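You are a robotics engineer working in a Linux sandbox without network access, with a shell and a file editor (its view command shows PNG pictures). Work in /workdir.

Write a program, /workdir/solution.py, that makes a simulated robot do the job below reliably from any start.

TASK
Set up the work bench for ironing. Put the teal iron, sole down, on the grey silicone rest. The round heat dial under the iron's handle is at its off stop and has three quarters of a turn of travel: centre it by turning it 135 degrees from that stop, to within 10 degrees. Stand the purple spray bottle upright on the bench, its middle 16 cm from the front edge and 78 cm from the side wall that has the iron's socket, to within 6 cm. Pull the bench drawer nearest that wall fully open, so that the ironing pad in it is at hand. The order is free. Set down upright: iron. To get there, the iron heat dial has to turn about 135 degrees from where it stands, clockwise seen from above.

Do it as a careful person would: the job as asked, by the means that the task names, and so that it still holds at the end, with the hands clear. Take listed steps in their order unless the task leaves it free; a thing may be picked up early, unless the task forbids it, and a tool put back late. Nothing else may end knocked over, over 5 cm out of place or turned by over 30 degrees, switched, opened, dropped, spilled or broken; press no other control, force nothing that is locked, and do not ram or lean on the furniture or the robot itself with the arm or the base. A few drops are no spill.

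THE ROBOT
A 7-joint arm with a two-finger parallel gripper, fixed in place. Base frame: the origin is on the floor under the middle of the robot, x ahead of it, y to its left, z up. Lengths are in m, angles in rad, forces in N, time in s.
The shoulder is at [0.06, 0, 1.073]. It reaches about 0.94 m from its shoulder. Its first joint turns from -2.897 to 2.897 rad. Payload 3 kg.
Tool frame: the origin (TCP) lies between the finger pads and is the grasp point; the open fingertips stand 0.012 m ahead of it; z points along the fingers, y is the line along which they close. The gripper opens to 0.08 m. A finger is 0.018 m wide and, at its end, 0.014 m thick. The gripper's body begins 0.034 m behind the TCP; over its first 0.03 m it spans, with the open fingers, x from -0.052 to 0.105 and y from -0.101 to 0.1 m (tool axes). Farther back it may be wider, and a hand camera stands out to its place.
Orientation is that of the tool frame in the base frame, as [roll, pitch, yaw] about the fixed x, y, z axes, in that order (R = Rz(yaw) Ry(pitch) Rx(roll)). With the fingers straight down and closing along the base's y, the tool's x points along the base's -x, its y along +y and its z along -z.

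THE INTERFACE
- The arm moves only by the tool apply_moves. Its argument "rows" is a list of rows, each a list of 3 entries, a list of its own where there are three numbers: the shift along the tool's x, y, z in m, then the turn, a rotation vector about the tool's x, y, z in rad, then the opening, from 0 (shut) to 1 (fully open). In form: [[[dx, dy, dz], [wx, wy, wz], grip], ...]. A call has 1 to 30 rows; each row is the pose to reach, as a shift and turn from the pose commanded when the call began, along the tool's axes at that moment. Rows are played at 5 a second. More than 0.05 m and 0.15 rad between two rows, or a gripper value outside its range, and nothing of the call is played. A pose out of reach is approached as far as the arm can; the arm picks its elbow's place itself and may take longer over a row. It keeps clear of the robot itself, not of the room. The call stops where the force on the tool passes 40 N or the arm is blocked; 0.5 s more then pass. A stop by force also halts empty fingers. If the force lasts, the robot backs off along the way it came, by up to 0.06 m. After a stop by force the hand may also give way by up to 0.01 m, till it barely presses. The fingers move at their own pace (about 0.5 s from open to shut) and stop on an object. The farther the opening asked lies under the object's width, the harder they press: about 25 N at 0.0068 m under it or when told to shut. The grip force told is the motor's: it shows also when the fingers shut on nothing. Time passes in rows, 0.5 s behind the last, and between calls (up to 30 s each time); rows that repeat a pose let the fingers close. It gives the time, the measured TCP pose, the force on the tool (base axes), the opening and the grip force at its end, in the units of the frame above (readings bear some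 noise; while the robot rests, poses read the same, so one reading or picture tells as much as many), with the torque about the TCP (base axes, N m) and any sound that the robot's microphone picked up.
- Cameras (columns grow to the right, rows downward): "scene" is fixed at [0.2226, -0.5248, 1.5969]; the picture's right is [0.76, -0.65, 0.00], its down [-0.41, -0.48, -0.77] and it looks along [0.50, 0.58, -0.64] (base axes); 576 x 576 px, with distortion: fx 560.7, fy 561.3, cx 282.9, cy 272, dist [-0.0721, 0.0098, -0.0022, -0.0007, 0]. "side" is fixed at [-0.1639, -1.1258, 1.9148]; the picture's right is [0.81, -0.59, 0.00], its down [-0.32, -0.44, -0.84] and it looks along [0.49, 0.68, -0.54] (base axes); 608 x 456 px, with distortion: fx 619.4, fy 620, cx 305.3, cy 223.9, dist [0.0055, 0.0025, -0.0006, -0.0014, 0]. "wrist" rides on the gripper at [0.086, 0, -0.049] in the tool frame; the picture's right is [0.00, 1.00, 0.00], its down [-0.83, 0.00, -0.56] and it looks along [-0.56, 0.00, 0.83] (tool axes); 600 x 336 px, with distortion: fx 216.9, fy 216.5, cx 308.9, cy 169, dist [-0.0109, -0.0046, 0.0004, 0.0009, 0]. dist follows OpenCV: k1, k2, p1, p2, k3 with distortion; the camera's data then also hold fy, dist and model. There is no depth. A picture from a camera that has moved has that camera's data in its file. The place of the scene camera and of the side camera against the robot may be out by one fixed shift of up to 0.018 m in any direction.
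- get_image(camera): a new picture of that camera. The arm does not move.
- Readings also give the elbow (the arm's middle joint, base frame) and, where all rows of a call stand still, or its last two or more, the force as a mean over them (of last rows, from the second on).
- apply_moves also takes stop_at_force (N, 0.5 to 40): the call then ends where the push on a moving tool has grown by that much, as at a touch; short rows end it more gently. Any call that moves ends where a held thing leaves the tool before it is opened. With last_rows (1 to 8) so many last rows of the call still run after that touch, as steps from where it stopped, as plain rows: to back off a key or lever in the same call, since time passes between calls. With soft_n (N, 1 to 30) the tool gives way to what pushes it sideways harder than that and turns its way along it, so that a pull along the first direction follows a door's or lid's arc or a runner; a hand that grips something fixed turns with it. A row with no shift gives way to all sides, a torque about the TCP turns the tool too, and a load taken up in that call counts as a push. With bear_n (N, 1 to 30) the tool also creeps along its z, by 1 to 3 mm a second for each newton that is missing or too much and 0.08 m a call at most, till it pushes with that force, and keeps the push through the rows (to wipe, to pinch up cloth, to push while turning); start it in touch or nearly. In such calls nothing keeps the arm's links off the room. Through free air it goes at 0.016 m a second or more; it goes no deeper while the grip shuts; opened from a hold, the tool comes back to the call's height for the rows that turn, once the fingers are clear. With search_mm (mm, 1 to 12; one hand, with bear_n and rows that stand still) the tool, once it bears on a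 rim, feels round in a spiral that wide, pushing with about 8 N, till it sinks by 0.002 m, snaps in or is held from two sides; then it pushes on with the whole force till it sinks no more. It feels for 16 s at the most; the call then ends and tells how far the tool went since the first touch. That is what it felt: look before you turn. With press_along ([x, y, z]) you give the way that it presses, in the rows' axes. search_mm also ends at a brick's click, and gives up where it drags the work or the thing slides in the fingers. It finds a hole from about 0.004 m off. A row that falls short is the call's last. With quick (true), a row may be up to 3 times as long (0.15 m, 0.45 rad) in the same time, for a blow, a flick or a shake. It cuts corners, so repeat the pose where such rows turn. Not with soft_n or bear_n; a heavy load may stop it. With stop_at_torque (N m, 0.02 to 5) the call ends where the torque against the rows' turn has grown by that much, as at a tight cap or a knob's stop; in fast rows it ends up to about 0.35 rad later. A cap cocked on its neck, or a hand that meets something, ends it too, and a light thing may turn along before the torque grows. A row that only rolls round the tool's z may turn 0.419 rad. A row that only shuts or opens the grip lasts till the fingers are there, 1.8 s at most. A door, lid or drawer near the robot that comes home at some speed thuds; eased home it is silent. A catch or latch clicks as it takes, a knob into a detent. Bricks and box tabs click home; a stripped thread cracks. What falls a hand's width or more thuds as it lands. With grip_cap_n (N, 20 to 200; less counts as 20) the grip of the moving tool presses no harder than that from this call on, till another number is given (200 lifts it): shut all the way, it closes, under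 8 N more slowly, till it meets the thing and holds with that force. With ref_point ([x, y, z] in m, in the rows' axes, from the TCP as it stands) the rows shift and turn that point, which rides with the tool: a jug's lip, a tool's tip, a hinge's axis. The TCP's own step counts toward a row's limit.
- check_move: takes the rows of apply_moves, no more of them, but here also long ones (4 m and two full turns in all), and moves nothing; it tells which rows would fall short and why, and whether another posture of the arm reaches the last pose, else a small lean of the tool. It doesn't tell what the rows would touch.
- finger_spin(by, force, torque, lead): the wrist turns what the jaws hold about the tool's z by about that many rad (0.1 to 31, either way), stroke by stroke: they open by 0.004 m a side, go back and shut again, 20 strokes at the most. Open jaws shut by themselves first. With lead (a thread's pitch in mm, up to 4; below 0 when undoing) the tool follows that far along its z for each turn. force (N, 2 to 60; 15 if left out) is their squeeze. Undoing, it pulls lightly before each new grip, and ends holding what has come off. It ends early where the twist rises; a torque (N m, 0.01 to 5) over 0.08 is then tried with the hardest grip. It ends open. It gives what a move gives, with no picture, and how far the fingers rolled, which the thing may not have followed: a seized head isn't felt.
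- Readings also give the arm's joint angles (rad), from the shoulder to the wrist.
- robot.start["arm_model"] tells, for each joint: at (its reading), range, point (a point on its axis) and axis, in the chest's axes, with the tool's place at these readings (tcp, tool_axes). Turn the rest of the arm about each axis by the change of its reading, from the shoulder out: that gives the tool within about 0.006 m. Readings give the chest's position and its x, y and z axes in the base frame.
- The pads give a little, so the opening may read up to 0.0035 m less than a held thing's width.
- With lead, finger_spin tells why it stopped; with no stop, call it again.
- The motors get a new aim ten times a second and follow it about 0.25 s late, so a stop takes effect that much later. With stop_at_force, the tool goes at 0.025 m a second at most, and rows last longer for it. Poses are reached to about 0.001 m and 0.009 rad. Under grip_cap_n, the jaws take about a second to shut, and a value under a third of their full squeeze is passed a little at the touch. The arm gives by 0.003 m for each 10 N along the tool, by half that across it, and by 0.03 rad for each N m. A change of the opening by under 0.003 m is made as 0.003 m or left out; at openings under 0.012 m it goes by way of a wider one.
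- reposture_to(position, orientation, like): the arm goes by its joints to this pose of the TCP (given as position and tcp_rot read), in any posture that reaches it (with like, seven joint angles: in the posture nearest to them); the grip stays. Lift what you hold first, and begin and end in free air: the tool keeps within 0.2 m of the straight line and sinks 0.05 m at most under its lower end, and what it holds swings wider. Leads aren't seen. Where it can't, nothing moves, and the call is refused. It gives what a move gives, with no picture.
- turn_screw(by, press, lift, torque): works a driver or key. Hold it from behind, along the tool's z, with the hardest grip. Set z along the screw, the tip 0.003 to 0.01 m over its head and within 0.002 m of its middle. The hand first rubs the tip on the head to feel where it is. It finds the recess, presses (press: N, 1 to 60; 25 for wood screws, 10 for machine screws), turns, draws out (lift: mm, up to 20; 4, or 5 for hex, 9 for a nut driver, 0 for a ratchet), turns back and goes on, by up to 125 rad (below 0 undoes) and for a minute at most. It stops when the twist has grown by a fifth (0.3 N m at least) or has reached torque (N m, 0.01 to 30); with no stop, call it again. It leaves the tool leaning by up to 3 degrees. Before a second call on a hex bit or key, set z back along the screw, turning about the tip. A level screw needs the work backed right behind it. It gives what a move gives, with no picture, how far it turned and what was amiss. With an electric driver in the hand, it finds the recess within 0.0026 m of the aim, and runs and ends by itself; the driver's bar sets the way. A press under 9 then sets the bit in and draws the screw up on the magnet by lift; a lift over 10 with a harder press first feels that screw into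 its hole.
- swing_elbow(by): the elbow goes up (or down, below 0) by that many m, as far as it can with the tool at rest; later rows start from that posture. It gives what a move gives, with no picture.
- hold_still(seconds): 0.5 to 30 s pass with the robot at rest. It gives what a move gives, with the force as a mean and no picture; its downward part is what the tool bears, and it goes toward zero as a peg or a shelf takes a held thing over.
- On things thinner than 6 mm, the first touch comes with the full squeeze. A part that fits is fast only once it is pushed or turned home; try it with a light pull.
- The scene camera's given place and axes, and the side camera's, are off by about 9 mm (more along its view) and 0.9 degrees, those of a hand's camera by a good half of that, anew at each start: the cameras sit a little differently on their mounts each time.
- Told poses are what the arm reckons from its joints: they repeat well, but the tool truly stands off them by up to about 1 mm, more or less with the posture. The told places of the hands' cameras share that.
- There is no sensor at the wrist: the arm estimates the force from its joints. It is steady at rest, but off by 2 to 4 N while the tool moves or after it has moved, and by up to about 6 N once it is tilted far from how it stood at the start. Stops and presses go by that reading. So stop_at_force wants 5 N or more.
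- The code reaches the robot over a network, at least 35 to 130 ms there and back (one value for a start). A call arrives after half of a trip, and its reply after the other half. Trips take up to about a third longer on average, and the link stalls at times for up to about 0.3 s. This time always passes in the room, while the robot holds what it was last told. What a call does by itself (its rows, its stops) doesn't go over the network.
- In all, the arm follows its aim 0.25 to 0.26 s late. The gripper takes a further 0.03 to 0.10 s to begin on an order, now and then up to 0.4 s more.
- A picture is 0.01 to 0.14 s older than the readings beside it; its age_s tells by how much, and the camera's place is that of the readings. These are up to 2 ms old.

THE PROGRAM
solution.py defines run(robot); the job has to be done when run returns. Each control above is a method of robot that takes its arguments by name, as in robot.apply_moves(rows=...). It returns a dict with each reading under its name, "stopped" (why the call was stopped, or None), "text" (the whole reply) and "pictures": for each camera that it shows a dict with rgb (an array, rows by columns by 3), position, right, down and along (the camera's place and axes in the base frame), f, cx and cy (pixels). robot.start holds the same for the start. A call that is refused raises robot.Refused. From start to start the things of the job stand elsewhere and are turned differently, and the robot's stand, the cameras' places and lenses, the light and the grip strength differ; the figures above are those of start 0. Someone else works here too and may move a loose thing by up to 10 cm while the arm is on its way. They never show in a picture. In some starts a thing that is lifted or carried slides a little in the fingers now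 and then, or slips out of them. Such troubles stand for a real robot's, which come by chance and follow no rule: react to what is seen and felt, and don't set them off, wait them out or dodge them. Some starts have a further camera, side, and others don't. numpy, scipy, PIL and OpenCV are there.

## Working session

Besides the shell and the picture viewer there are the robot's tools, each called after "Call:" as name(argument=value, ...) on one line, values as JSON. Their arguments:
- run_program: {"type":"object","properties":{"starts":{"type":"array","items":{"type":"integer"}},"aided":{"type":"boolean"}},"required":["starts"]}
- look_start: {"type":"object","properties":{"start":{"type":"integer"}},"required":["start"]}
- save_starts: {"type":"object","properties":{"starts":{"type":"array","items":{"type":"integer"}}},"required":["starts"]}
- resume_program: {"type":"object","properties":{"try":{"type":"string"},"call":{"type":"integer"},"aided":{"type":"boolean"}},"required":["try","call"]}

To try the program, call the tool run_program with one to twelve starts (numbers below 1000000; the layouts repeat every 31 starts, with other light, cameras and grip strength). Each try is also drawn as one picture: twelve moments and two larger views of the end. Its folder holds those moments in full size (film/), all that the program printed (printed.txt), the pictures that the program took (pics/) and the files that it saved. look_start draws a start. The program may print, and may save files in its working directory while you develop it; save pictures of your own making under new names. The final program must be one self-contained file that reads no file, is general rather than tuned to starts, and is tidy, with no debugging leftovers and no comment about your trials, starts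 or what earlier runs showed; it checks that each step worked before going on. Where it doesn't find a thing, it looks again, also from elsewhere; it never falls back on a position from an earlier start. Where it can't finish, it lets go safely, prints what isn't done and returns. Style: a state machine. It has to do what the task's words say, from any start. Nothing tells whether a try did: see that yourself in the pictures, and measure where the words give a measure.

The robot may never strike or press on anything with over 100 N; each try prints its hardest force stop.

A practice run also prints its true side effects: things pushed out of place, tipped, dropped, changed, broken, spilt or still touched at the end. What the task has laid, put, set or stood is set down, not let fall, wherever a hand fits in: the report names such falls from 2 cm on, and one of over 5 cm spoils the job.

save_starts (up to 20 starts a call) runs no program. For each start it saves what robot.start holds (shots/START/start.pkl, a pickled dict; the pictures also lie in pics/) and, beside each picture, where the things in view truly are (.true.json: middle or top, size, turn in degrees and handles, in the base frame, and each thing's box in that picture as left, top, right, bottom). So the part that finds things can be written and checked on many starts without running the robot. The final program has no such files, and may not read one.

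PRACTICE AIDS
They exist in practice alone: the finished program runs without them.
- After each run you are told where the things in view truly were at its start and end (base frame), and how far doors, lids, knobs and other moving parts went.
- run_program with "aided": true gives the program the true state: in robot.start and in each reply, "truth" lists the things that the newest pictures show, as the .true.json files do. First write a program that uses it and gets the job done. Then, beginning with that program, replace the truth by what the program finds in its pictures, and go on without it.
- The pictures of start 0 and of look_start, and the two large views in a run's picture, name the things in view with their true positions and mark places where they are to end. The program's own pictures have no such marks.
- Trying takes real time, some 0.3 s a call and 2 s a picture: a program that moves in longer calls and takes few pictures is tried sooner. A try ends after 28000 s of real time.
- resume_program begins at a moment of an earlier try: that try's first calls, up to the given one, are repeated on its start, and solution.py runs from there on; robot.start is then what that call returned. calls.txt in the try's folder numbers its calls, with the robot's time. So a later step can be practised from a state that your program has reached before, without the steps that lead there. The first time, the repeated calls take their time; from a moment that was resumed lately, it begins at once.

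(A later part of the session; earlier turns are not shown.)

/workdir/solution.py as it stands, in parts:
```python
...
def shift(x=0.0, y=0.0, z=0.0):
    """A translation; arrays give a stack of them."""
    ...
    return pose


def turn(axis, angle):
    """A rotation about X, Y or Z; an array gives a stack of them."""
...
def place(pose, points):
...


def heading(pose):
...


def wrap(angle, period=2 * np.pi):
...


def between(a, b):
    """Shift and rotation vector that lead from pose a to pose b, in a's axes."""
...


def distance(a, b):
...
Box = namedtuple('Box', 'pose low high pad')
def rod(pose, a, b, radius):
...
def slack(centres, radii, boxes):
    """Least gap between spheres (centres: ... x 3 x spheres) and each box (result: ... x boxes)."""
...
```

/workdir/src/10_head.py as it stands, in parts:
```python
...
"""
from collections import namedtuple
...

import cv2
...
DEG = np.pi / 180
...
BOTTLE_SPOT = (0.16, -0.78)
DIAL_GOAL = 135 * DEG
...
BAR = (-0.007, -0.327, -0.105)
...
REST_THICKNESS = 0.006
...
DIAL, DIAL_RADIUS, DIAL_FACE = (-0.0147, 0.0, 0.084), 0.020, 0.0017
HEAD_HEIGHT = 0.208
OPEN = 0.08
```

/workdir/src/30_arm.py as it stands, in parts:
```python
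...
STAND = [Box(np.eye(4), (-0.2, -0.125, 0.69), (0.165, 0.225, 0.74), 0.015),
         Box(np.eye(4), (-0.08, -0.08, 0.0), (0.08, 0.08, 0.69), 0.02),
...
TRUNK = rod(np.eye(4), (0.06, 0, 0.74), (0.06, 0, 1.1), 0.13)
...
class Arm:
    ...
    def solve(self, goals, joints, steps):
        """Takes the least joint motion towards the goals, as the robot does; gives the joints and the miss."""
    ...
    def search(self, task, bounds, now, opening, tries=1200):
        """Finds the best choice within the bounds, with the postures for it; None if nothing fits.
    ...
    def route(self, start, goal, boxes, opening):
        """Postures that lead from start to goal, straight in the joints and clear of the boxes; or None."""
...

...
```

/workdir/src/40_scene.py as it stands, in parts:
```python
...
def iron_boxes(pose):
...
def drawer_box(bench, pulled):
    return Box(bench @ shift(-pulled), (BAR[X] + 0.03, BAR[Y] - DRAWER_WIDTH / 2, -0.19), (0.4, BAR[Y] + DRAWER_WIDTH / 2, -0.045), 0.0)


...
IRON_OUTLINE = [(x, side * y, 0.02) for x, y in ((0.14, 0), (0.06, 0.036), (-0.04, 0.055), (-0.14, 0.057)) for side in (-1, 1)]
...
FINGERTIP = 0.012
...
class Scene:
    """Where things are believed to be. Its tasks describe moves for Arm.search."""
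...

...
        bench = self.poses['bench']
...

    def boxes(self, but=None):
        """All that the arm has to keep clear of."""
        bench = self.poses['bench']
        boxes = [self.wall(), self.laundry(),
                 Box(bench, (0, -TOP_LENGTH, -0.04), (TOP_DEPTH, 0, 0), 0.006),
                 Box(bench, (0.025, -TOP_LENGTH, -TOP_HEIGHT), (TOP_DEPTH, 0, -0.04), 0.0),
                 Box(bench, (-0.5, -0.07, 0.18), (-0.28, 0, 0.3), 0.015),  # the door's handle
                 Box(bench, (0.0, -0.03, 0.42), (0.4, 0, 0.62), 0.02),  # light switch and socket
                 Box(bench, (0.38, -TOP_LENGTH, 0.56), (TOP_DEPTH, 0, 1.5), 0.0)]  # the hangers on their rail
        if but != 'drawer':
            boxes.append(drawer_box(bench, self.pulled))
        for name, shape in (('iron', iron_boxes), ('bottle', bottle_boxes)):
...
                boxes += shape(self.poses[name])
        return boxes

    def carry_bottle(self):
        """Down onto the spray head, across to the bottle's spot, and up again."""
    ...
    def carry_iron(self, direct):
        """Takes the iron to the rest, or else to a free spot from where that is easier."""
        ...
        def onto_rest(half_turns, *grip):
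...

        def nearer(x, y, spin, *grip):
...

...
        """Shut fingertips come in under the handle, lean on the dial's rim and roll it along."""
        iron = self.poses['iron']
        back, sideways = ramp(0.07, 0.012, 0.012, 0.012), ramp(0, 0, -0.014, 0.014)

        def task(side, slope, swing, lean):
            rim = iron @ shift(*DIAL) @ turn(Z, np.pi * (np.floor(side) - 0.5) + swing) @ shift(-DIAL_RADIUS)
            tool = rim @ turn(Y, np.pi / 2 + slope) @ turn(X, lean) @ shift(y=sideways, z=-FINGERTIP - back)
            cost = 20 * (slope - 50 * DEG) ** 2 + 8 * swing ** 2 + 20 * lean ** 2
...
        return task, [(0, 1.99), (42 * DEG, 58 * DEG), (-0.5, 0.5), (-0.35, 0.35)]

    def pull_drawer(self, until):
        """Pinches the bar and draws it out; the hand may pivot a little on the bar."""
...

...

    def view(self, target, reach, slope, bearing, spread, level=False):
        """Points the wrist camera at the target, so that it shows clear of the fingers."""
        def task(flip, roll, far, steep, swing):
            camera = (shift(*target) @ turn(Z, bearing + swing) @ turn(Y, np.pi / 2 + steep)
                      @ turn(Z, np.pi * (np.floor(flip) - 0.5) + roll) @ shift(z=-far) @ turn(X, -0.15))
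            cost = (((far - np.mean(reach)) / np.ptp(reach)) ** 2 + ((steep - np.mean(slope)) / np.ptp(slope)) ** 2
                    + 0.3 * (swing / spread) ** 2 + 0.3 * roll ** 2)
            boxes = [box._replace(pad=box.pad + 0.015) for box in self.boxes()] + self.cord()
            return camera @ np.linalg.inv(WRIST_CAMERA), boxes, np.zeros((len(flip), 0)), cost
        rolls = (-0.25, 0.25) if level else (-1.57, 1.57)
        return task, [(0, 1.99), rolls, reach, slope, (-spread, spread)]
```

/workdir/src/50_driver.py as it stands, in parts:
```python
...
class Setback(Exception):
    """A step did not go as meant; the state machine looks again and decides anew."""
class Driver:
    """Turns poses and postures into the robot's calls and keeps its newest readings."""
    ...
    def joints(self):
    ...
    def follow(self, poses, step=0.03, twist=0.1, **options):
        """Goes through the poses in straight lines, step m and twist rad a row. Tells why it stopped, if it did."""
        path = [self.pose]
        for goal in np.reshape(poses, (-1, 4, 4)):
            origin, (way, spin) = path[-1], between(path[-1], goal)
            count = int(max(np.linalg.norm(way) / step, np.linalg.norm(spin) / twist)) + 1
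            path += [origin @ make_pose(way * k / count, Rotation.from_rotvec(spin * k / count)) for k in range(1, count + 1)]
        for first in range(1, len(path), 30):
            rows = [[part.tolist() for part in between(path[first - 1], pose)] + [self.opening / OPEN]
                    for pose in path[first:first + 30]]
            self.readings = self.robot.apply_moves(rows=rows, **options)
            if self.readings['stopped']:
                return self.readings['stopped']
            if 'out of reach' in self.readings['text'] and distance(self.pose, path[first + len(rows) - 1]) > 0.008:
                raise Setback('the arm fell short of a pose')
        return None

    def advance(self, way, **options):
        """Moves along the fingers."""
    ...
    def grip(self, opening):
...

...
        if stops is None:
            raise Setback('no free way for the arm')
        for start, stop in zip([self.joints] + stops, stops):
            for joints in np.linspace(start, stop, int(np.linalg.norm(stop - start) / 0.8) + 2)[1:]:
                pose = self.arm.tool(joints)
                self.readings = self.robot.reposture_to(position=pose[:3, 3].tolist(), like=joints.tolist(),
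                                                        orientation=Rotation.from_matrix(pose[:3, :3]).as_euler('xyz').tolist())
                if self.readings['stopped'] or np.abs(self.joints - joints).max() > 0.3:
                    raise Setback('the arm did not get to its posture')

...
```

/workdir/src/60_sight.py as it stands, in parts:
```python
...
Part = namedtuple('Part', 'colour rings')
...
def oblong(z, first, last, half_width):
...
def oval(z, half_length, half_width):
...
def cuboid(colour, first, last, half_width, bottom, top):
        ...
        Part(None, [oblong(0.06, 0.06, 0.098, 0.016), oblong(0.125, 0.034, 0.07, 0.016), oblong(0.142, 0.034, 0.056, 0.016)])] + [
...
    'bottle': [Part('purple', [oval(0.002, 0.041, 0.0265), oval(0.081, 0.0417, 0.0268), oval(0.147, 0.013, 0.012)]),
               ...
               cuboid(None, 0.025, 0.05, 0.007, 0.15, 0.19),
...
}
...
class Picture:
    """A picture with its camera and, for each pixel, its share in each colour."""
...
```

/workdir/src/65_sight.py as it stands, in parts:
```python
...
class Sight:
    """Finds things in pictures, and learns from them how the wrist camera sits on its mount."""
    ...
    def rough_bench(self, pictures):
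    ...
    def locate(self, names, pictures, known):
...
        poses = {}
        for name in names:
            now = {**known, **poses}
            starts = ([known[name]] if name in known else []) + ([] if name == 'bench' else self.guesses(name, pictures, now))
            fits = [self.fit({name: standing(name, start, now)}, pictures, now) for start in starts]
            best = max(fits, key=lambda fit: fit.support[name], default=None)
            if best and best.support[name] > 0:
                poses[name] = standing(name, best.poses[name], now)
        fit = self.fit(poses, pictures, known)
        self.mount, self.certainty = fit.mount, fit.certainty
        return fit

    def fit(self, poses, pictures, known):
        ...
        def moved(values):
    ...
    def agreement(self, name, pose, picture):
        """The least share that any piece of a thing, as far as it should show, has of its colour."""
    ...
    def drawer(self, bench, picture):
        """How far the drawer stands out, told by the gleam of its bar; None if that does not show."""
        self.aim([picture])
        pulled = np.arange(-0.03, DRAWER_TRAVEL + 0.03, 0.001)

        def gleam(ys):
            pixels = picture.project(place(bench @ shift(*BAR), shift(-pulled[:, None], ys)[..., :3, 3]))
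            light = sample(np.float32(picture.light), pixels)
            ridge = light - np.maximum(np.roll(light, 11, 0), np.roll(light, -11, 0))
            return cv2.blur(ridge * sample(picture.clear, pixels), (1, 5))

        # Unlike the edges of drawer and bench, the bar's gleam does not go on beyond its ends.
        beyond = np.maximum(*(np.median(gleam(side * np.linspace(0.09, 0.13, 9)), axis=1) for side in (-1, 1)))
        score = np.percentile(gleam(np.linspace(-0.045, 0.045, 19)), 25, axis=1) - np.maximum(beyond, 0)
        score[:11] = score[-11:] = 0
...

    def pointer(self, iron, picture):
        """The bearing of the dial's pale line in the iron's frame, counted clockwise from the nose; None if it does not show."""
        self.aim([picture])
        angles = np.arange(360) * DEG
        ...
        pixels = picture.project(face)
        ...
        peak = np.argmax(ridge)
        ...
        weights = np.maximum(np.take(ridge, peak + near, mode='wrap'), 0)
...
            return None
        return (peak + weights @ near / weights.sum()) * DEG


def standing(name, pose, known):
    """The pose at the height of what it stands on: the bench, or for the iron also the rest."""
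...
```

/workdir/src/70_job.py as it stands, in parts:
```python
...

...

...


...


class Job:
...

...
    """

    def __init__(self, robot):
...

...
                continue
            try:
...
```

```bash
cd /workdir && python3 - <<'E'
p='src/60_sight.py'; s=open(p).read()
s=s.replace("Part('dial', [oval(z, 0.0055, 0.0055) + (0.046, y, 0) for z in (0.14, 0.148)]) for y in (-0.008, 0.008)],","Part('dial', [oval(z, 0.006, 0.006) + (0.043, y, 0) for z in (0.141, 0.148)]) for y in (-0.0085, 0.0085)],")
s=s.replace("""               Part('pale', [oblong(0.193, -0.04, 0.039, 0.0105), oblong(0.224, -0.023, 0.046, 0.0116)]),
               cuboid('orange', 0.046, 0.0585, 0.0075, 0.209, 0.224)],""","""               cuboid('orange', 0.046, 0.0585, 0.0075, 0.209, 0.224),
               Part('pale', [oblong(0.193, -0.04, 0.039, 0.0105), oblong(0.224, -0.023, 0.046, 0.0116)])],""")
open(p,'w').write(s)

p='src/30_arm.py'; s=open(p).read()
s=s.replace("""         rod(np.eye(4), (-0.17, 0.17, 0.74), (-0.17, 0.17, 2.0), 0.07)]""","""         rod(np.eye(4), (-0.17, 0.17, 0.74), (-0.17, 0.17, 2.0), 0.07),
         Box(np.eye(4), (-0.27, 0.05, 1.5), (-0.05, 0.29, 1.7), 0.0)]""")
s+='''
    def way_out(self, joints, boxes, opening):
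        """The tool's pose after the short straight move that leaves the arm most room."""
        ways = self.random.normal(size=(200, 3))
        ways *= 0.02 / np.linalg.norm(ways, axis=1, keepdims=True)
        path, room = np.tile(joints, (len(ways), 1)), 0
        for step in (1, 2, 3):
            goals = shift(*(step * ways).T) @ self.tool(joints)
            path, miss = self.solve(goals, path, 3)
            room = room - np.exp(-self.gaps(path, boxes, opening) / 0.02).sum(1) - 1000 * miss
        return goals[np.argmax(room)]
'''
open(p,'w').write(s)

p='src/40_scene.py'; s=open(p).read()
s=s.replace("""(BAR[X] + 0.03, BAR[Y] - 0.2, -0.19), (0.4, BAR[Y] + 0.2, -0.06), 0.0)""","""(BAR[X] + 0.03, BAR[Y] - DRAWER_WIDTH / 2, -0.19), (0.4, BAR[Y] + DRAWER_WIDTH / 2, -0.045), 0.0)""")
s=s.replace('''    def boxes(self, but=None):
        """All that the arm has to keep clear of."""''','''    def cord(self):
        """The room in which the iron's cord may hang between heel and socket."""
        bench = self.poses['bench']
        x, y, _ = between(bench, self.poses['iron'] @ shift(-0.14))[0] if 'iron' in self.poses else (0.15, -0.3, 0)
        return [Box(bench, (x - 0.22, y, 0), (x + 0.22, 0, 0.14), 0.0), Box(bench, (0, -0.22, 0), (0.42, 0, 0.3), 0.0),
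                Box(bench, (0.15, -0.1, 0.3), (0.4, 0, 0.55), 0.0)]

    def boxes(self, but=None):
        """All that the arm has to keep clear of."""''')
s=s.replace("""            if name in self.poses and name != but:
                boxes += shape(self.poses[name])
""","""            if name not in self.poses:
                boxes.append(Box(bench, (0, -1.1, 0), (0.55, 0, 0.23), 0.0))  # it may stand anywhere
            elif name != but:
                boxes += shape(self.poses[name])
""")
s=s.replace("""            iron, tool, gaps, cost = carry(rest @ shift(z=REST_THICKNESS), askew + np.pi * np.round(half_turns), *grip)
            return tool, self.boxes('iron') + iron_boxes(iron), gaps, cost
""","""            spin = askew + np.pi * np.round(half_turns)
            iron, tool, gaps, cost = carry(rest @ shift(z=REST_THICKNESS), spin, *grip)
            nose_to_wall = np.maximum(np.sin(heading(start) + spin - heading(bench)), 0)
            return tool, self.boxes('iron') + iron_boxes(iron), gaps, cost + 2 * nose_to_wall ** 2
""")
s=s.replace("def stroke_dial(self):","def stroke_dial(self, wary):").replace("return tool, self.boxes(), np.zeros((len(side), 0)), cost","return tool, self.boxes() + (self.cord() if wary else []), np.zeros((len(side), 0)), cost")
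s=s.replace("for box in self.boxes()]\n","for box in self.boxes()] + self.cord()\n")
s=s.replace('''    def view(self,''','''    def stand_blocks_drawer(self):
        """Whether the drawer's front has come up to the robot's own stand."""
        front = place(self.poses['bench'] @ shift(BAR[X] + 0.03 - self.pulled, BAR[Y], -0.05), np.linspace(-0.5, 0.5, 40)[:, None] * (0, DRAWER_WIDTH, 0))
        return slack(front.T, 0, STAND).min() < 0.015

    def view(self,''')
s=s.replace("IRON_LIFT, BOTTLE_LIFT = 0.035, 0.018","IRON_LIFT, BOTTLE_LIFT = 0.032, 0.018")
open(p,'w').write(s)

p='src/10_head.py'; s=open(p).read()
s=s.replace("DRAWER_TRAVEL = 0.33","DRAWER_WIDTH, DRAWER_TRAVEL = 0.456, 0.33")
s=s.replace("HEAD_HEIGHT = 0.208","HEAD_HEIGHT = 0.208\nOPEN = 0.08")
open(p,'w').write(s)

p='src/50_driver.py'; s=open(p).read()
s=s.replace('robot.start["grip_width"]','OPEN').replace("min(self.opening / 0.08, 1.0)","self.opening / OPEN").replace("min(opening / 0.08, 1.0)","opening / OPEN")
s=s.replace('''    def travel(self, goal, boxes):
        """Brings the empty hand to a posture through free air."""
        stops = self.arm.route(self.joints, goal, boxes, self.opening)
''','''    def travel(self, goal, boxes, shunned):
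        """Brings the empty hand to a posture through free air, round the shunned boxes too if there is such a way."""
        stops = (self.arm.route(self.joints, goal, boxes + shunned, self.opening)
                 or self.arm.route(self.joints, goal, boxes, self.opening))
''')
open(p,'w').write(s)

p='src/65_sight.py'; s=open(p).read()
s=s.replace("""            self.report[name] = [fit.support[name] for fit in fits]\n""","")
s=s.replace("""        self.ridge = (ridge[peak], np.max(np.take(ridge, peak + np.arange(20, 340), mode='wrap')))
""","""        if ridge[peak] < max(0.08, 2 * np.take(ridge, peak + np.arange(20, 340), mode='wrap').max()):
            return None
""")
s=s.replace("        self.shares = shares\n","")
s=s.replace("""        self.gleam = (score.max(), np.where(np.abs(pulled - pulled[score.argmax()]) > 0.015, score, 0).max())
        return pulled[score.argmax()]""","""        return pulled[score.argmax()] if score.max() > 0.25 else None""")
s=s.replace("""        if not poses:
            return {}
        fit = self.fit(poses, pictures, known)
        self.mount, self.certainty = fit.mount, fit.certainty
        return fit.poses
""","""        fit = self.fit(poses, pictures, known)
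        self.mount, self.certainty = fit.mount, fit.certainty
        return fit
""").replace('''"""The poses of those of the named things that the pictures bear out."""''','''"""A joint fit of those of the named things that the pictures bear out."""''')
open(p,'w').write(s)

open('src/70_job.py','w').write('''# ---------------------------------------------------------------- the job

THINGS = ('iron', 'bottle', 'rest')
MIDDLE = {'iron': 0.05, 'bottle': 0.11, 'rest': 0.0}
HELD_WIDTH = {'iron': (0.024, 0.035), 'bottle': (0.019, 0.029), 'bar': (0.006, 0.014)}

# The states in their order, with the number of visits that each is allowed.
STATES = {'orient': 4, 'survey': 4, 'bottle': 7, 'iron': 8, 'dial': 10, 'drawer': 8, 'review': 3}
GOALS = {'bottle': 'the spray bottle on its spot', 'iron': 'the iron on its rest',
         'dial': 'the heat dial at its centre', 'drawer': 'the drawer fully open'}


def bearing_of(point):
    return np.arctan2(point[Y], point[X] - 0.06)


class Job:
    """The state machine. A state looks first, acts only where its goal is not met, and names the next state.

    After acting it names itself, so every goal is ticked off by a fresh look.
    """

    def __init__(self, robot):
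        self.robot = robot
        self.driver, self.sight, self.scene = Driver(robot), Sight(), Scene()
        self.poses = self.scene.poses
        self.undone = dict.fromkeys(GOALS, 'it was not got to')
        self.visits = dict.fromkeys(STATES, 0)
        self.wood, self.overview, self.setbacks, self.drawer_stopped = None, [], 0, False

    def run(self):
        state = 'orient'
        while state:
            self.visits[state] += 1
            if self.visits[state] > STATES[state]:
                state = self.after(state) if self.overview else None
                continue
            try:
                state = getattr(self, state)()
            except (Setback, self.robot.Refused) as trouble:
                print(f'{state}: {trouble}')
                if state in GOALS:
                    self.undone[state] = str(trouble)
                self.recover()
        for goal, reason in self.undone.items():
            print(f'Not done: {GOALS[goal]} ({reason}).')
        if not self.undone:
            print('The bench is set up for ironing.')

    def after(self, state):
        """The next state that has something left to do."""
        later = list(STATES)[list(STATES).index(state) + 1:]
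        return next((other for other in later if other in self.undone or other not in GOALS), None)

    def done(self, state):
        self.undone.pop(state, None)
        return self.after(state)

    def recover(self):
        """Gives the empty hand some room."""
        self.setbacks += 1
        if 'bench' in self.poses:
            boxes = self.scene.boxes()
            if self.driver.arm.gaps(self.driver.joints, boxes, self.driver.opening).min() < 0.05:
                with suppress(Setback, self.robot.Refused):
                    self.driver.follow(self.driver.arm.way_out(self.driver.joints, boxes, self.driver.opening), step=0.005, stop_at_force=12)

    # ---- looking

    def plan(self, tasks, opening, failure, tries=1200):
        """A plan for the first of the tasks that the arm can do."""
        for task in tasks:
            plan = self.driver.arm.search(*task, self.driver.joints, opening, tries)
            if plan:
                return plan
        raise Setback(failure)

    def go(self, plan):
        self.driver.travel(plan.joints[0], self.scene.boxes(), self.scene.cord())

    def snap(self):
        return Picture(self.driver.picture('wrist'), self.driver.pose, self.wood)

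    def look(self, target, reach, slope, bearing, spread, level=False):
        """A wrist picture of the target. After a setback it is taken from somewhere else."""
        bearing = bearing + 0.6 * spread * np.sin(2.4 * self.setbacks)
        views = [self.scene.view(target, np.add(reach, (0, 0.12 * more)), np.add(slope, (-0.1 * more, 0.1 * more)),
                                 bearing, spread * (1 + more), level and not more) for more in (0, 0.5, 1, 2)]
        self.go(self.plan(views, OPEN, 'no place to look from', 600))
        if self.driver.opening < OPEN:
            self.driver.grip(OPEN)
        return self.snap()

    def look_over(self):
        bench = self.poses['bench']
        return [self.look(place(bench, (0.18, y, 0)), (0.40, 0.52), (60 * DEG, 85 * DEG), heading(bench), 0.6, level=True)
                for y in (-0.6, -0.25)]

    def note(self, pictures, wanted):
        """Takes the wanted things' poses from the pictures, and those of others that have clearly moved."""
        fit = self.sight.locate(THINGS, pictures, self.poses)
        for name, pose in fit.poses.items():
            if name in wanted or name not in self.poses or (fit.support[name] > 30 and distance(pose, self.poses[name]) > 0.015):
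                self.poses[name] = pose
        return set(fit.poses)

    def inspect(self, name, *others):
        """Looks at a thing from two sides; searches the whole bench for it if it is not where it was."""
        for searching in (name not in self.poses, True):
            if searching:
                self.note(self.look_over(), THINGS)
            if name in self.poses:
                target = place(self.poses[name], (0, 0, MIDDLE[name]))
                pictures = [self.look(target, (0.26, 0.36), (45 * DEG, 70 * DEG), bearing_of(target) + side, 0.6) for side in (-0.7, 0.7)]
                seen = self.note(pictures, (name, *others))
                if name in seen:
                    return seen
                del self.poses[name]
        raise Setback(f'the {name} is not to be seen')

    # ---- handling

    def holds(self, name):
        return HELD_WIDTH[name][0] < self.driver.width < HELD_WIDTH[name][1]

    def carry(self, name, plan):
        """Grasps a thing, carries it low over the bench and sets it down, wherever the carry ends."""
        driver, start = self.driver, self.poses[name]
        self.go(plan)
        picture = self.snap()
        if max(self.sight.agreement(name, start @ shift(*off), picture) for off in 0.003 * np.r_[np.eye(2), -np.eye(2)]) < 0.35:
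            raise Setback(f'the {name} is no longer where it was seen')
        driver.grip(0.07)
        try:
            if driver.follow(plan.poses[1], step=0.005, stop_at_force=8):
                raise Setback(f'the hand touched something on its way to the {name}')
            driver.grip(0)
            if not self.holds(name):
                raise Setback(f'the fingers did not close on the {name} as they should')
            in_hand = np.linalg.inv(driver.pose) @ start
            try:
                if (driver.follow(plan.poses[2], step=0.008) or driver.follow(plan.poses[3:-2], step=0.012, twist=0.06)
                        or not self.holds(name)):
                    raise Setback(f'the {name} slipped or caught on the way')
            finally:
                self.poses[name] = self.set_down(name, in_hand)
        finally:
            driver.grip(0.07)
            driver.advance(-0.07, step=0.02)

    def set_down(self, name, in_hand):
        """Lowers what the hand holds till it stands, and tells where that is."""
        pose = self.driver.pose @ in_hand
        pose = standing(name, shift(*pose[:3, 3]) @ turn(Z, heading(pose)), self.poses)
        if self.holds(name):
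            drop = (self.driver.pose @ in_hand)[Z, 3] - pose[Z, 3] + 0.003
            self.driver.follow(shift(z=-drop) @ self.driver.pose, step=0.002, stop_at_force=9 if name == 'iron' else 6)
        return pose

    def roll_dial(self, plan, angle):
        """Rolls the dial's rim along under the shut fingertips, in strokes."""
        driver = self.driver
        driver.grip(0)
        self.go(plan)
        try:
            for strokes in range(int(abs(angle) / (50 * DEG)) + 1, 0, -1):
                length = angle / strokes * DIAL_RADIUS + np.sign(angle) * 0.0015
                start = plan.poses[1] @ shift(y=-length / 2)
                if driver.follow(start, step=0.01) or not driver.advance(0.021, step=0.002, stop_at_force=6):
                    raise Setback('the fingertips did not meet the dial')
                touch = driver.pose
                if between(start, touch)[0][Z] < 0.004:
                    raise Setback('the fingertips met something before the dial')
                if driver.follow(touch @ shift(y=length), step=0.002, bear_n=10):
                    raise Setback('the stroke on the dial was stopped')
                angle -= between(touch, driver.pose)[0][Y] / DIAL_RADIUS
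                driver.advance(-0.012)
        finally:
            driver.follow(plan.poses[0])

    def draw(self, plan):
        """Pinches the drawer's bar and pulls till the plan ends or the drawer stops."""
        driver, bench = self.driver, self.poses['bench']
        driver.grip(0.035)
        self.go(plan)
        try:
            if driver.follow(plan.poses[1], step=0.004, stop_at_force=10):
                raise Setback('the hand touched something on its way to the bar')
            driver.grip(0)
            if not self.holds('bar'):
                raise Setback('the fingers missed the bar')
            # The first bit takes up the runners' drag, so that the force stop only answers to their end.
            first = min(0.015, DRAWER_TRAVEL - self.scene.pulled)
            stopped = (driver.follow(shift(*(-first * bench[:3, X])) @ driver.pose, step=0.003)
                       or driver.follow([pose for pose in plan.poses[2:-1] if distance(pose, plan.poses[1]) > first],
                                        step=0.02, stop_at_force=10))
            self.drawer_stopped = bool(stopped) and self.holds('bar')
            self.scene.pulled = BAR[X] - between(bench, driver.pose)[0][X]
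        finally:
            driver.grip(0.035)
            driver.advance(-0.05, step=0.02)

    # ---- the states

    def orient(self):
        """Finds the bench roughly, with the hand where it is."""
        if self.visits['orient'] == 1:
            shots = self.robot.start['pictures']
        else:
            self.driver.follow(self.driver.pose @ turn(Z, 0.5 * (-1) ** self.visits['orient']), twist=0.05, stop_at_force=10)
            shots = {camera: self.driver.picture(camera) for camera in self.robot.start['pictures']}
        bench = self.sight.rough_bench([Picture(shot, self.driver.pose if camera == 'wrist' else None) for camera, shot in shots.items()])
        if bench is None:
            raise Setback('the bench is not to be seen')
        self.poses['bench'] = bench
        return 'survey'

    def survey(self):
        """Measures the bench and what stands on it from above."""
        pictures = self.look_over()
        bench = self.sight.rough_bench(pictures)
        fit = self.sight.locate(['bench'], pictures, {'bench': self.poses['bench'] if bench is None else bench})
        if not fit.poses:
            raise Setback('the edges of the bench are not to be seen')
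        self.poses.update(fit.poses)
        self.wood, self.overview = pictures[0].wood, pictures
        self.note(pictures, THINGS)
        return 'bottle'

    def bottle(self):
        self.inspect('bottle')
        if self.bottle_miss() < 0.025:
            return self.done('bottle')
        if 'iron' not in self.poses:
            self.inspect('iron')
        self.carry('bottle', self.plan([self.scene.carry_bottle()] * 2, 0.07, 'the arm cannot carry the bottle to its spot'))
        self.undone['bottle'] = 'it was not seen there'
        return 'bottle'

    def iron(self):
        if 'rest' not in self.poses or 'iron' not in self.poses or self.iron_miss() > 4:
            self.inspect('rest')
        covers_rest = 'iron' in self.poses and self.iron_miss() <= 4
        seen = self.inspect('iron', 'rest') if covers_rest else self.inspect('iron')
        if self.iron_miss() < 1:
            if 'rest' not in seen:
                raise Setback('the rest does not show under the iron')
            return self.done('iron')
        tasks = [self.scene.carry_iron(direct) for direct in (True, True, False)]
        self.carry('iron', self.plan(tasks, 0.07, 'the arm cannot carry the iron to its rest'))
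        self.undone['iron'] = 'it was not seen there'
        return 'iron'

    def dial(self):
        if 'iron' not in self.poses:
            self.inspect('iron')
        plan = self.plan([self.scene.stroke_dial(wary) for wary in (True, False, False)], 0, 'the fingers cannot reach the dial')
        iron = self.poses['iron']
        side = np.pi * (np.floor(plan.choice[0]) - 0.5)
        picture = self.look(place(iron, DIAL), (0.15, 0.2), (46 * DEG, 56 * DEG), heading(iron) + side, 0.35)
        if 'iron' not in self.note([picture], ['iron']):
            self.inspect('iron')
            raise Setback('the iron did not show from close by')
        pointer = self.sight.pointer(self.poses['iron'], picture)
        if pointer is None:
            raise Setback('the line on the dial does not show')
        left = wrap(DIAL_GOAL - pointer)
        if abs(left) < min(3 + 0.7 * self.visits['dial'], 7.5) * DEG:
            return self.done('dial')
        if distance(iron, self.poses['iron']) < 0.01:
            self.roll_dial(plan._replace(poses=self.poses['iron'] @ np.linalg.inv(iron) @ plan.poses), left)
        self.undone['dial'] = f'it was last seen {abs(left) / DEG:.0f} degrees off'
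        return 'dial'

    def drawer(self):
        if self.visits['drawer'] == 1:
            self.poses.update(self.sight.fit({'bench': self.poses['bench']}, self.overview, self.poses).poses)
        bench, scene = self.poses['bench'], self.scene
        picture = self.look(place(bench @ shift(-scene.pulled), BAR), (0.22, 0.38), (35 * DEG, 70 * DEG), heading(bench), 0.9)
        pulled = self.sight.drawer(bench, picture)
        if pulled is None:
            raise Setback('the bar of the drawer is not to be seen')
        scene.pulled = pulled
        if self.drawer_stopped and pulled > DRAWER_TRAVEL - 0.012:
            return self.done('drawer')
        self.undone['drawer'] = f'it stands {100 * pulled:.0f} of {100 * DRAWER_TRAVEL:.0f} cm out'
        if self.drawer_stopped and scene.stand_blocks_drawer():
            self.undone['drawer'] += ', where its front meets the stand of the robot'
            return self.after('drawer')
        ends = [end for end in (DRAWER_TRAVEL + 0.02, DRAWER_TRAVEL + 0.012, 0.26, 0.2, 0.14, 0.08) if end > pulled + 0.01]
        self.draw(self.plan([scene.pull_drawer(end) for end in ends], 0.035, 'the arm cannot pull the drawer further'))
        return 'drawer'

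    def review(self):
        """Looks over the bench once more, which also leaves the hand well clear of everything."""
        seen = self.note(self.look_over(), ())
        for name, is_off in (('bottle', lambda: self.bottle_miss() > 0.04), ('iron', lambda: 'rest' not in self.poses or self.iron_miss() > 2)):
            if name not in self.undone and (name not in seen or is_off()):
                self.undone[name] = 'it was not seen there at the end'
                return name
        return None

    def bottle_miss(self):
        return distance(self.poses['bottle'], self.poses['bench'] @ shift(*BOTTLE_SPOT))

    def iron_miss(self):
        """How far the iron is from lying squarely on its rest; under 1 the whole sole is on it."""
        way, spin = between(self.poses['rest'], self.poses['iron'])
        return max(abs(way[X]) / 0.012, abs(way[Y]) / 0.01, abs(wrap(spin[Z], np.pi)) / (5 * DEG))


def run(robot):
    Job(robot).run()
''')
p='src/10_head.py'; s=open(p).read()
s=s.replace("from collections import namedtuple\n","from collections import namedtuple\nfrom contextlib import suppress\n")
open(p,'w').write(s)
E
cat > dev/trace.py <<'E'


# ---- dev tracing (not part of the final program)
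import pickle, io, sys, time, traceback
def run(robot):
    np.set_printoptions(precision=3,suppress=True,linewidth=200)
    job=Job(robot); D=job.driver; out=open('out.txt','w'); LOG=[]; cur=['']
    def say(*a): print('%6.1f'%D.readings['time'],*a,file=out,flush=True)
    def rel(p): 
        w,s=between(job.poses['bench'],p); return '(%.3f %.3f %.3f %.1f)'%(*w,wrap(heading(p)-heading(job.poses['bench']))/DEG)
    def wrapm(o,n,after=None,before=None):
        f=getattr(o,n)
        def g(*a,**k):
            if before: before(*a,**k)
            r=f(*a,**k)
            if after: after(r,*a,**k)
            return r
        setattr(o,n,g)
    for n in STATES: wrapm(job,n,before=lambda n=n:(cur.__setitem__(0,n),say('==',n,job.visits[n])))
    pic=D.picture
    def picture(cam):
        r=robot.get_image(camera=cam); p=r['pictures'][cam]
        LOG.append(dict(tag=cur[0],cam=cam,pic=dict(p),pose=D.pose,w=D.width,poses=dict(job.poses),mount=job.sight.mount,wood=job.wood,pulled=job.scene.pulled,truth={t['name']:t for t in r.get('truth') or []})); say('  pic',len(LOG)); return p
    D.picture=picture
    wrapm(job.sight,'locate',lambda r,*a:say('  seen',*['%s %s %d'%(n,rel(p) if n!='bench' else (p[:2,3].round(4),round(heading(p)/DEG,2)),r.support[n]) for n,p in r.poses.items()]))
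    wrapm(job.sight,'agreement',lambda r,*a:say('  agree %.2f'%r))
    wrapm(job.sight,'pointer',lambda r,*a:say('  pointer',r and round(r/DEG,1)))
    wrapm(job.sight,'drawer',lambda r,*a:say('  drawer',r))
    wrapm(D.arm,'search',lambda r,*a:say('  plan',r and r.choice) if r is None or len(r.poses)>1 else None)
    wrapm(D.arm,'route',lambda r,*a:say('  route',r and len(r)) if r is None else None)
    def st(r,*a,**k):
        x=D.readings; say('  move',k,rel(D.pose) if 'bench' in job.poses else '','F',x['contact_force'],'w',x['grip_width'],(x['stopped'] or '')[:70],x.get('sound') or '')
    wrapm(D,'follow',st); wrapm(D,'grip',lambda r,o:say('  grip',o,D.width))
    wrapm(job,'recover',before=lambda:say('  RECOVER',sys.exc_info()[1],'|',D.readings['text'][:200].replace('\n',' ')))
    try: job.run()
    finally:
        say('end',job.visits,job.undone,(job.sight.mount*1000).round(1)); pickle.dump(LOG,open('log.pkl','wb')); print(list(job.visits.values()))
E
cat > mk.sh <<'E'
#!/bin/sh
cd /workdir; : > solution.py; for f in src/*.py; do case $f in *10_head*|*65_*) ;; *) printf '\n\n' >> solution.py;; esac; cat $f >> solution.py; done
[ "$1" = final ] || cat dev/trace.py >> solution.py
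python3 -c "import ast;ast.parse(open('/workdir/solution.py').read())" && wc -l solution.py
E
chmod +x mk.sh; ./mk.sh; python3 -m pyflakes solution.py 2>&1 | head
```

```text
1186 solution.py
python3.13: No module named pyflakes
```

Call:
run_program(starts=[62,64,65,67,69,70])

```text
start 62: the program ran to its end; ended at 290 s after 160 calls; force stops 0; side effects: none; picture: runs/011_start62/film.png
truly, at the start (base frame, m): iron middle [0.917, 0.264, 0.836], turned 149.0 degrees; silicone iron rest middle [0.9, 0.05, 0.766], turned 90.0 degrees; iron heat dial middle [0.904, 0.271, 0.839], turned to 0.0 degrees (shut 0.0, open 270.0); small spray bottle middle [0.823, -0.228, 0.872], turned 132.0 degrees; work bench top [1.08, -0.32, 0.76], turned 90.0 degrees; left bench drawer middle [0.812, 0.134, 0.632], slid to 0.0 (shut 0.0, open 0.33); small spray bottle trigger middle [0.843, -0.251, 0.94], turned to -0.0 degrees (shut 0.0, open 20.0)
truly, at the end (base frame, m): iron middle [0.899, 0.051, 0.842], turned -179.0 degrees; silicone iron rest middle [0.9, 0.05, 0.766], turned 90.0 degrees; iron heat dial middle [0.884, 0.05, 0.845], turned to 138.9 degrees (shut 0.0, open 270.0); small spray bottle middle [0.79, -0.338, 0.872], turned 131.0 degrees; work bench top [1.08, -0.32, 0.76], turned 90.0 degrees; left bench drawer middle [0.556, 0.134, 0.632], slid to 0.2566 (shut 0.0, open 0.33); iron cord middle [0.769, 0.267, 0.961]; bench light switch rocker middle [0.68, 0.445, 1.243], turned to 7.0 degrees (shut -7.0, open 7.0); iron plug middle [0.93, 0.448, 1.3], turned 0.0 degrees
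truly, parts that move: iron heat dial turns from 0 (shut) to 270 (open) degrees: 0 at the start, 0 to 138.9 on the way, 138.9 at the end; left bench drawer slides from 0 (shut) to 330 (open) mm: 0 at the start, 0 to 256.6 on the way, 256.6 at the end; small spray bottle trigger turns from 0 (shut) to 20 (open) degrees: -0 at the start, -0 to -0 on the way, -0 at the end; bench light switch rocker turns from -7 (shut) to 7 (open) degrees: 7 at the start, 7 to 7 on the way, 7 at the end; middle bench drawer slides from 0 (shut) to 330 (open) mm: 0 at the start, 0 to 0 on the way, 0 at the end; door handle turns from 0 (shut) to 40 (open) degrees: -0 at the start, -0 to -0 on the way, -0 at the end
drawer: the arm cannot pull the drawer further
drawer: the arm cannot pull the drawer further
drawer: the arm cannot pull the drawer further
drawer: the arm cannot pull the drawer further
drawer: the arm cannot pull the drawer further
drawer: the arm cannot pull the drawer further
drawer: the arm cannot pull the drawer further
Not done: the drawer fully open (the arm cannot pull the drawer further).
[1, 1, 2, 2, 3, 9, 1]

start 64: the program ran to its end; ended at 214 s after 119 calls; force stops 0; side effects: none; picture: runs/011_start64/film.png
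truly, at the start (base frame, m): iron middle [0.764, 0.466, 0.836], turned 13.0 degrees; silicone iron rest middle [0.812, 0.259, 0.766], turned -99.0 degrees; iron heat dial middle [0.778, 0.47, 0.839], turned to 0.0 degrees (shut 0.0, open 270.0); small spray bottle middle [0.716, 0.023, 0.872], turned 56.0 degrees; work bench top [0.98, -0.12, 0.76], turned 90.0 degrees; left bench drawer middle [0.712, 0.334, 0.632], slid to 0.0 (shut 0.0, open 0.33)
truly, at the end (base frame, m): iron middle [0.811, 0.257, 0.842], turned -8.0 degrees; silicone iron rest middle [0.812, 0.259, 0.766], turned -99.0 degrees; iron heat dial middle [0.826, 0.255, 0.845], turned to 136.5 degrees (shut 0.0, open 270.0); small spray bottle middle [0.677, -0.131, 0.872], turned 56.0 degrees; work bench top [0.98, -0.12, 0.76], turned 90.0 degrees; left bench drawer middle [0.382, 0.333, 0.632], slid to 0.33 (shut 0.0, open 0.33); bench light switch rocker middle [0.58, 0.645, 1.243], turned to 7.0 degrees (shut -7.0, open 7.0); iron cord middle [0.921, 0.461, 0.935]; iron plug middle [0.83, 0.648, 1.3], turned 0.0 degrees
truly, parts that move: iron heat dial turns from 0 (shut) to 270 (open) degrees: 0 at the start, 0 to 136.5 on the way, 136.5 at the end; left bench drawer slides from 0 (shut) to 330 (open) mm: 0 at the start, 0 to 330 on the way, 330 at the end; small spray bottle trigger turns from 0 (shut) to 20 (open) degrees: -0 at the start, -0 to -0 on the way, -0 at the end; bench light switch rocker turns from -7 (shut) to 7 (open) degrees: 7 at the start, 7 to 7 on the way, 7 at the end; middle bench drawer slides from 0 (shut) to 330 (open) mm: 0 at the start, 0 to 0 on the way, 0 at the end; room door turns from 0 (shut) to 90 (open) degrees: 0 at the start, 0 to 0 on the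 way, 0 at the end; door handle turns from 0 (shut) to 40 (open) degrees: -0 at the start, -0 to -0 on the way, -0 at the end
The bench is set up for ironing.
[1, 1, 2, 2, 2, 2, 1]

start 65: the program ran to its end; ended at 244 s after 137 calls; force stops 0; side effects: none; picture: runs/011_start65/film.png
truly, at the start (base frame, m): iron middle [0.746, 0.514, 0.836], turned -5.0 degrees; silicone iron rest middle [0.758, 0.236, 0.766], turned -48.0 degrees; iron heat dial middle [0.761, 0.513, 0.839], turned to 0.0 degrees (shut 0.0, open 270.0); small spray bottle middle [0.729, -0.001, 0.872], turned 96.0 degrees; work bench top [0.93, -0.17, 0.76], turned 90.0 degrees; left bench drawer middle [0.662, 0.283, 0.632], slid to 0.0 (shut 0.0, open 0.33); door handle middle [0.143, 0.632, 1.0], turned to -0.0 degrees (shut 0.0, open 40.0); bench light switch rocker middle [0.53, 0.595, 1.243], turned to 7.0 degrees (shut -7.0, open 7.0)
truly, at the end (base frame, m): iron middle [0.754, 0.235, 0.841], turned 41.0 degrees; silicone iron rest middle [0.758, 0.236, 0.766], turned -48.0 degrees; iron heat dial middle [0.766, 0.245, 0.845], turned to 133.0 degrees (shut 0.0, open 270.0); small spray bottle middle [0.628, -0.187, 0.872], turned 97.0 degrees; work bench top [0.93, -0.17, 0.76], turned 90.0 degrees; left bench drawer middle [0.332, 0.283, 0.632], slid to 0.33 (shut 0.0, open 0.33); bench light switch rocker middle [0.53, 0.595, 1.243], turned to 7.0 degrees (shut -7.0, open 7.0); iron cord middle [0.781, 0.492, 0.928]; iron plug middle [0.78, 0.598, 1.3], turned 0.0 degrees
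truly, parts that move: iron heat dial turns from 0 (shut) to 270 (open) degrees: 0 at the start, 0 to 133 on the way, 133 at the end; left bench drawer slides from 0 (shut) to 330 (open) mm: 0 at the start, 0 to 330 on the way, 330 at the end; door handle turns from 0 (shut) to 40 (open) degrees: -0 at the start, -0 to -0 on the way, -0 at the end; bench light switch rocker turns from -7 (shut) to 7 (open) degrees: 7 at the start, 7 to 7 on the way, 7 at the end; small spray bottle trigger turns from 0 (shut) to 20 (open) degrees: -0 at the start, -0 to -0 on the way, -0 at the end; middle bench drawer slides from 0 (shut) to 330 (open) mm: 0 at the start, 0 to 0 on the way, 0 at the end; room door turns from 0 (shut) to 90 (open) degrees: 0 at the start, 0 to 0 on the way, 0 at the end
iron: the arm did not get to its posture
The bench is set up for ironing.
[1, 1, 2, 3, 2, 2, 1]

start 67: the program ran to its end; ended at 207 s after 118 calls; force stops 0; side effects: none; picture: runs/011_start67/film.png
truly, at the start (base frame, m): iron middle [0.916, -0.055, 0.836], turned -173.0 degrees; silicone iron rest middle [0.713, -0.321, 0.766], turned 42.0 degrees; iron heat dial middle [0.902, -0.057, 0.839], turned to 0.0 degrees (shut 0.0, open 270.0); small spray bottle middle [0.465, -0.351, 0.872], turned -4.0 degrees; work bench top [0.608, -0.636, 0.76], turned 45.0 degrees; left bench drawer middle [0.739, -0.127, 0.632], slid to 0.0 (shut 0.0, open 0.33); small spray bottle trigger middle [0.434, -0.349, 0.94], turned to -0.0 degrees (shut 0.0, open 20.0)
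truly, at the end (base frame, m): iron middle [0.714, -0.322, 0.841], turned 131.0 degrees; silicone iron rest middle [0.713, -0.321, 0.766], turned 42.0 degrees; iron heat dial middle [0.704, -0.311, 0.845], turned to 135.0 degrees (shut 0.0, open 270.0); small spray bottle middle [0.386, -0.426, 0.872], turned -7.0 degrees; work bench top [0.608, -0.636, 0.76], turned 45.0 degrees; left bench drawer middle [0.506, 0.107, 0.632], slid to 0.33 (shut 0.0, open 0.33); iron cord middle [0.855, -0.062, 0.929]; bench light switch rocker middle [0.866, 0.187, 1.243], turned to 7.0 degrees (shut -7.0, open 7.0)
truly, parts that move: iron heat dial turns from 0 (shut) to 270 (open) degrees: 0 at the start, 0 to 135 on the way, 135 at the end; left bench drawer slides from 0 (shut) to 330 (open) mm: 0 at the start, 0 to 330 on the way, 330 at the end; small spray bottle trigger turns from 0 (shut) to 20 (open) degrees: -0 at the start, -0 to -0 on the way, -0 at the end; bench light switch rocker turns from -7 (shut) to 7 (open) degrees: 7 at the start, 7 to 7 on the way, 7 at the end; middle bench drawer slides from 0 (shut) to 330 (open) mm: 0 at the start, 0 to 0 on the way, 0 at the end; door handle turns from 0 (shut) to 40 (open) degrees: -0 at the start, -0 to -0 on the way, -0 at the end; room door turns from 0 (shut) to 90 (open) degrees: 0 at the start, 0 to 0 on the way, 0 at the end
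The bench is set up for ironing.
[1, 1, 2, 2, 2, 2, 1]

start 69: the program ran to its end; ended at 341 s after 192 calls; force stops 0; side effects: none; picture: runs/011_start69/film.png
truly, at the start (base frame, m): iron middle [0.878, 0.329, 0.836], turned -69.0 degrees; silicone iron rest middle [0.9, 0.05, 0.766], turned 90.0 degrees; iron heat dial middle [0.883, 0.315, 0.839], turned to 0.0 degrees (shut 0.0, open 270.0); small spray bottle middle [0.816, -0.089, 0.872], turned 43.0 degrees; work bench top [1.08, -0.32, 0.76], turned 90.0 degrees; left bench drawer middle [0.812, 0.134, 0.632], slid to 0.0 (shut 0.0, open 0.33); latch bolt middle [0.392, 0.482, 1.0], slid to -0.0 (shut 0.0, open 0.014); door handle middle [0.293, 0.482, 1.0], turned to -0.0 degrees (shut 0.0, open 40.0); bench light switch rocker middle [0.68, 0.445, 1.243], turned to 7.0 degrees (shut -7.0, open 7.0)
truly, at the end (base frame, m): iron middle [0.896, 0.05, 0.842], turned -1.0 degrees; silicone iron rest middle [0.901, 0.05, 0.766], turned 90.0 degrees; iron heat dial middle [0.911, 0.05, 0.845], turned to 132.3 degrees (shut 0.0, open 270.0); small spray bottle middle [0.778, -0.331, 0.872], turned 31.0 degrees; work bench top [1.08, -0.32, 0.76], turned 90.0 degrees; left bench drawer middle [0.556, 0.134, 0.632], slid to 0.2569 (shut 0.0, open 0.33); bench light switch rocker middle [0.68, 0.445, 1.243], turned to 7.0 degrees (shut -7.0, open 7.0); iron plug middle [0.93, 0.448, 1.3], turned 0.0 degrees; iron cord middle [1.006, 0.283, 0.929]
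truly, parts that move: iron heat dial turns from 0 (shut) to 270 (open) degrees: 0 at the start, 0 to 132.3 on the way, 132.3 at the end; left bench drawer slides from 0 (shut) to 330 (open) mm: 0 at the start, 0 to 256.9 on the way, 256.9 at the end; latch bolt slides from 0 (shut) to 14 (open) mm: -0 at the start, -0 to -0 on the way, -0 at the end; door handle turns from 0 (shut) to 40 (open) degrees: -0 at the start, -0 to -0 on the way, -0 at the end; bench light switch rocker turns from -7 (shut) to 7 (open) degrees: 7 at the start, 7 to 7 on the way, 7 at the end; small spray bottle trigger turns from 0 (shut) to 20 (open) degrees: -0 at the start, -0 to -0 on the way, -0 at the end; middle bench drawer slides from 0 (shut) to 330 (open) mm: 0 at the start, 0 to 0 on the way, 0 at the end; room door turns from 0 (shut) to 90 (open) degrees: 0 at the start, 0 to 0 on the way, 0 at the end
iron: the iron slipped or caught on the way
drawer: the arm cannot pull the drawer further
drawer: the arm cannot pull the drawer further
drawer: the arm cannot pull the drawer further
drawer: the arm cannot pull the drawer further
drawer: the arm cannot pull the drawer further
drawer: the arm cannot pull the drawer further
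drawer: the arm cannot pull the drawer further
Not done: the drawer fully open (the arm cannot pull the drawer further).
[1, 1, 2, 3, 2, 9, 1]

start 70: the program ran to its end; ended at 217 s after 119 calls; force stops 0; side effects: none; picture: runs/011_start70/film.png
truly, at the start (base frame, m): iron middle [0.777, 0.469, 0.836], turned -4.0 degrees; silicone iron rest middle [0.823, 0.192, 0.766], turned -92.0 degrees; iron heat dial middle [0.792, 0.468, 0.839], turned to 0.0 degrees (shut 0.0, open 270.0); small spray bottle middle [0.723, 0.029, 0.872], turned -127.0 degrees; work bench top [0.98, -0.12, 0.76], turned 90.0 degrees; left bench drawer middle [0.712, 0.333, 0.632], slid to 0.0 (shut 0.0, open 0.33); small spray bottle trigger middle [0.741, 0.053, 0.94], turned to -0.0 degrees (shut 0.0, open 20.0)
truly, at the end (base frame, m): iron middle [0.82, 0.192, 0.841], turned -2.0 degrees; silicone iron rest middle [0.823, 0.192, 0.766], turned -92.0 degrees; iron heat dial middle [0.835, 0.192, 0.845], turned to 137.8 degrees (shut 0.0, open 270.0); small spray bottle middle [0.69, -0.121, 0.872], turned -126.0 degrees; work bench top [0.98, -0.12, 0.76], turned 90.0 degrees; left bench drawer middle [0.382, 0.333, 0.632], slid to 0.33 (shut 0.0, open 0.33); bench light switch rocker middle [0.58, 0.645, 1.243], turned to 7.0 degrees (shut -7.0, open 7.0); iron cord middle [0.932, 0.44, 0.945]
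truly, parts that move: iron heat dial turns from 0 (shut) to 270 (open) degrees: 0 at the start, 0 to 137.8 on the way, 137.8 at the end; left bench drawer slides from 0 (shut) to 330 (open) mm: 0 at the start, 0 to 330 on the way, 330 at the end; small spray bottle trigger turns from 0 (shut) to 20 (open) degrees: -0 at the start, -0 to -0 on the way, -0 at the end; bench light switch rocker turns from -7 (shut) to 7 (open) degrees: 7 at the start, 7 to 7 on the way, 7 at the end; middle bench drawer slides from 0 (shut) to 330 (open) mm: 0 at the start, 0 to 0 on the way, 0 at the end; door handle turns from 0 (shut) to 40 (open) degrees: -0 at the start, -0 to -0 on the way, -0 at the end; room door turns from 0 (shut) to 90 (open) degrees: 0 at the start, 0 to 0 on the way, 0 at the end
The bench is set up for ironing.
[1, 1, 2, 2, 2, 2, 1]
```

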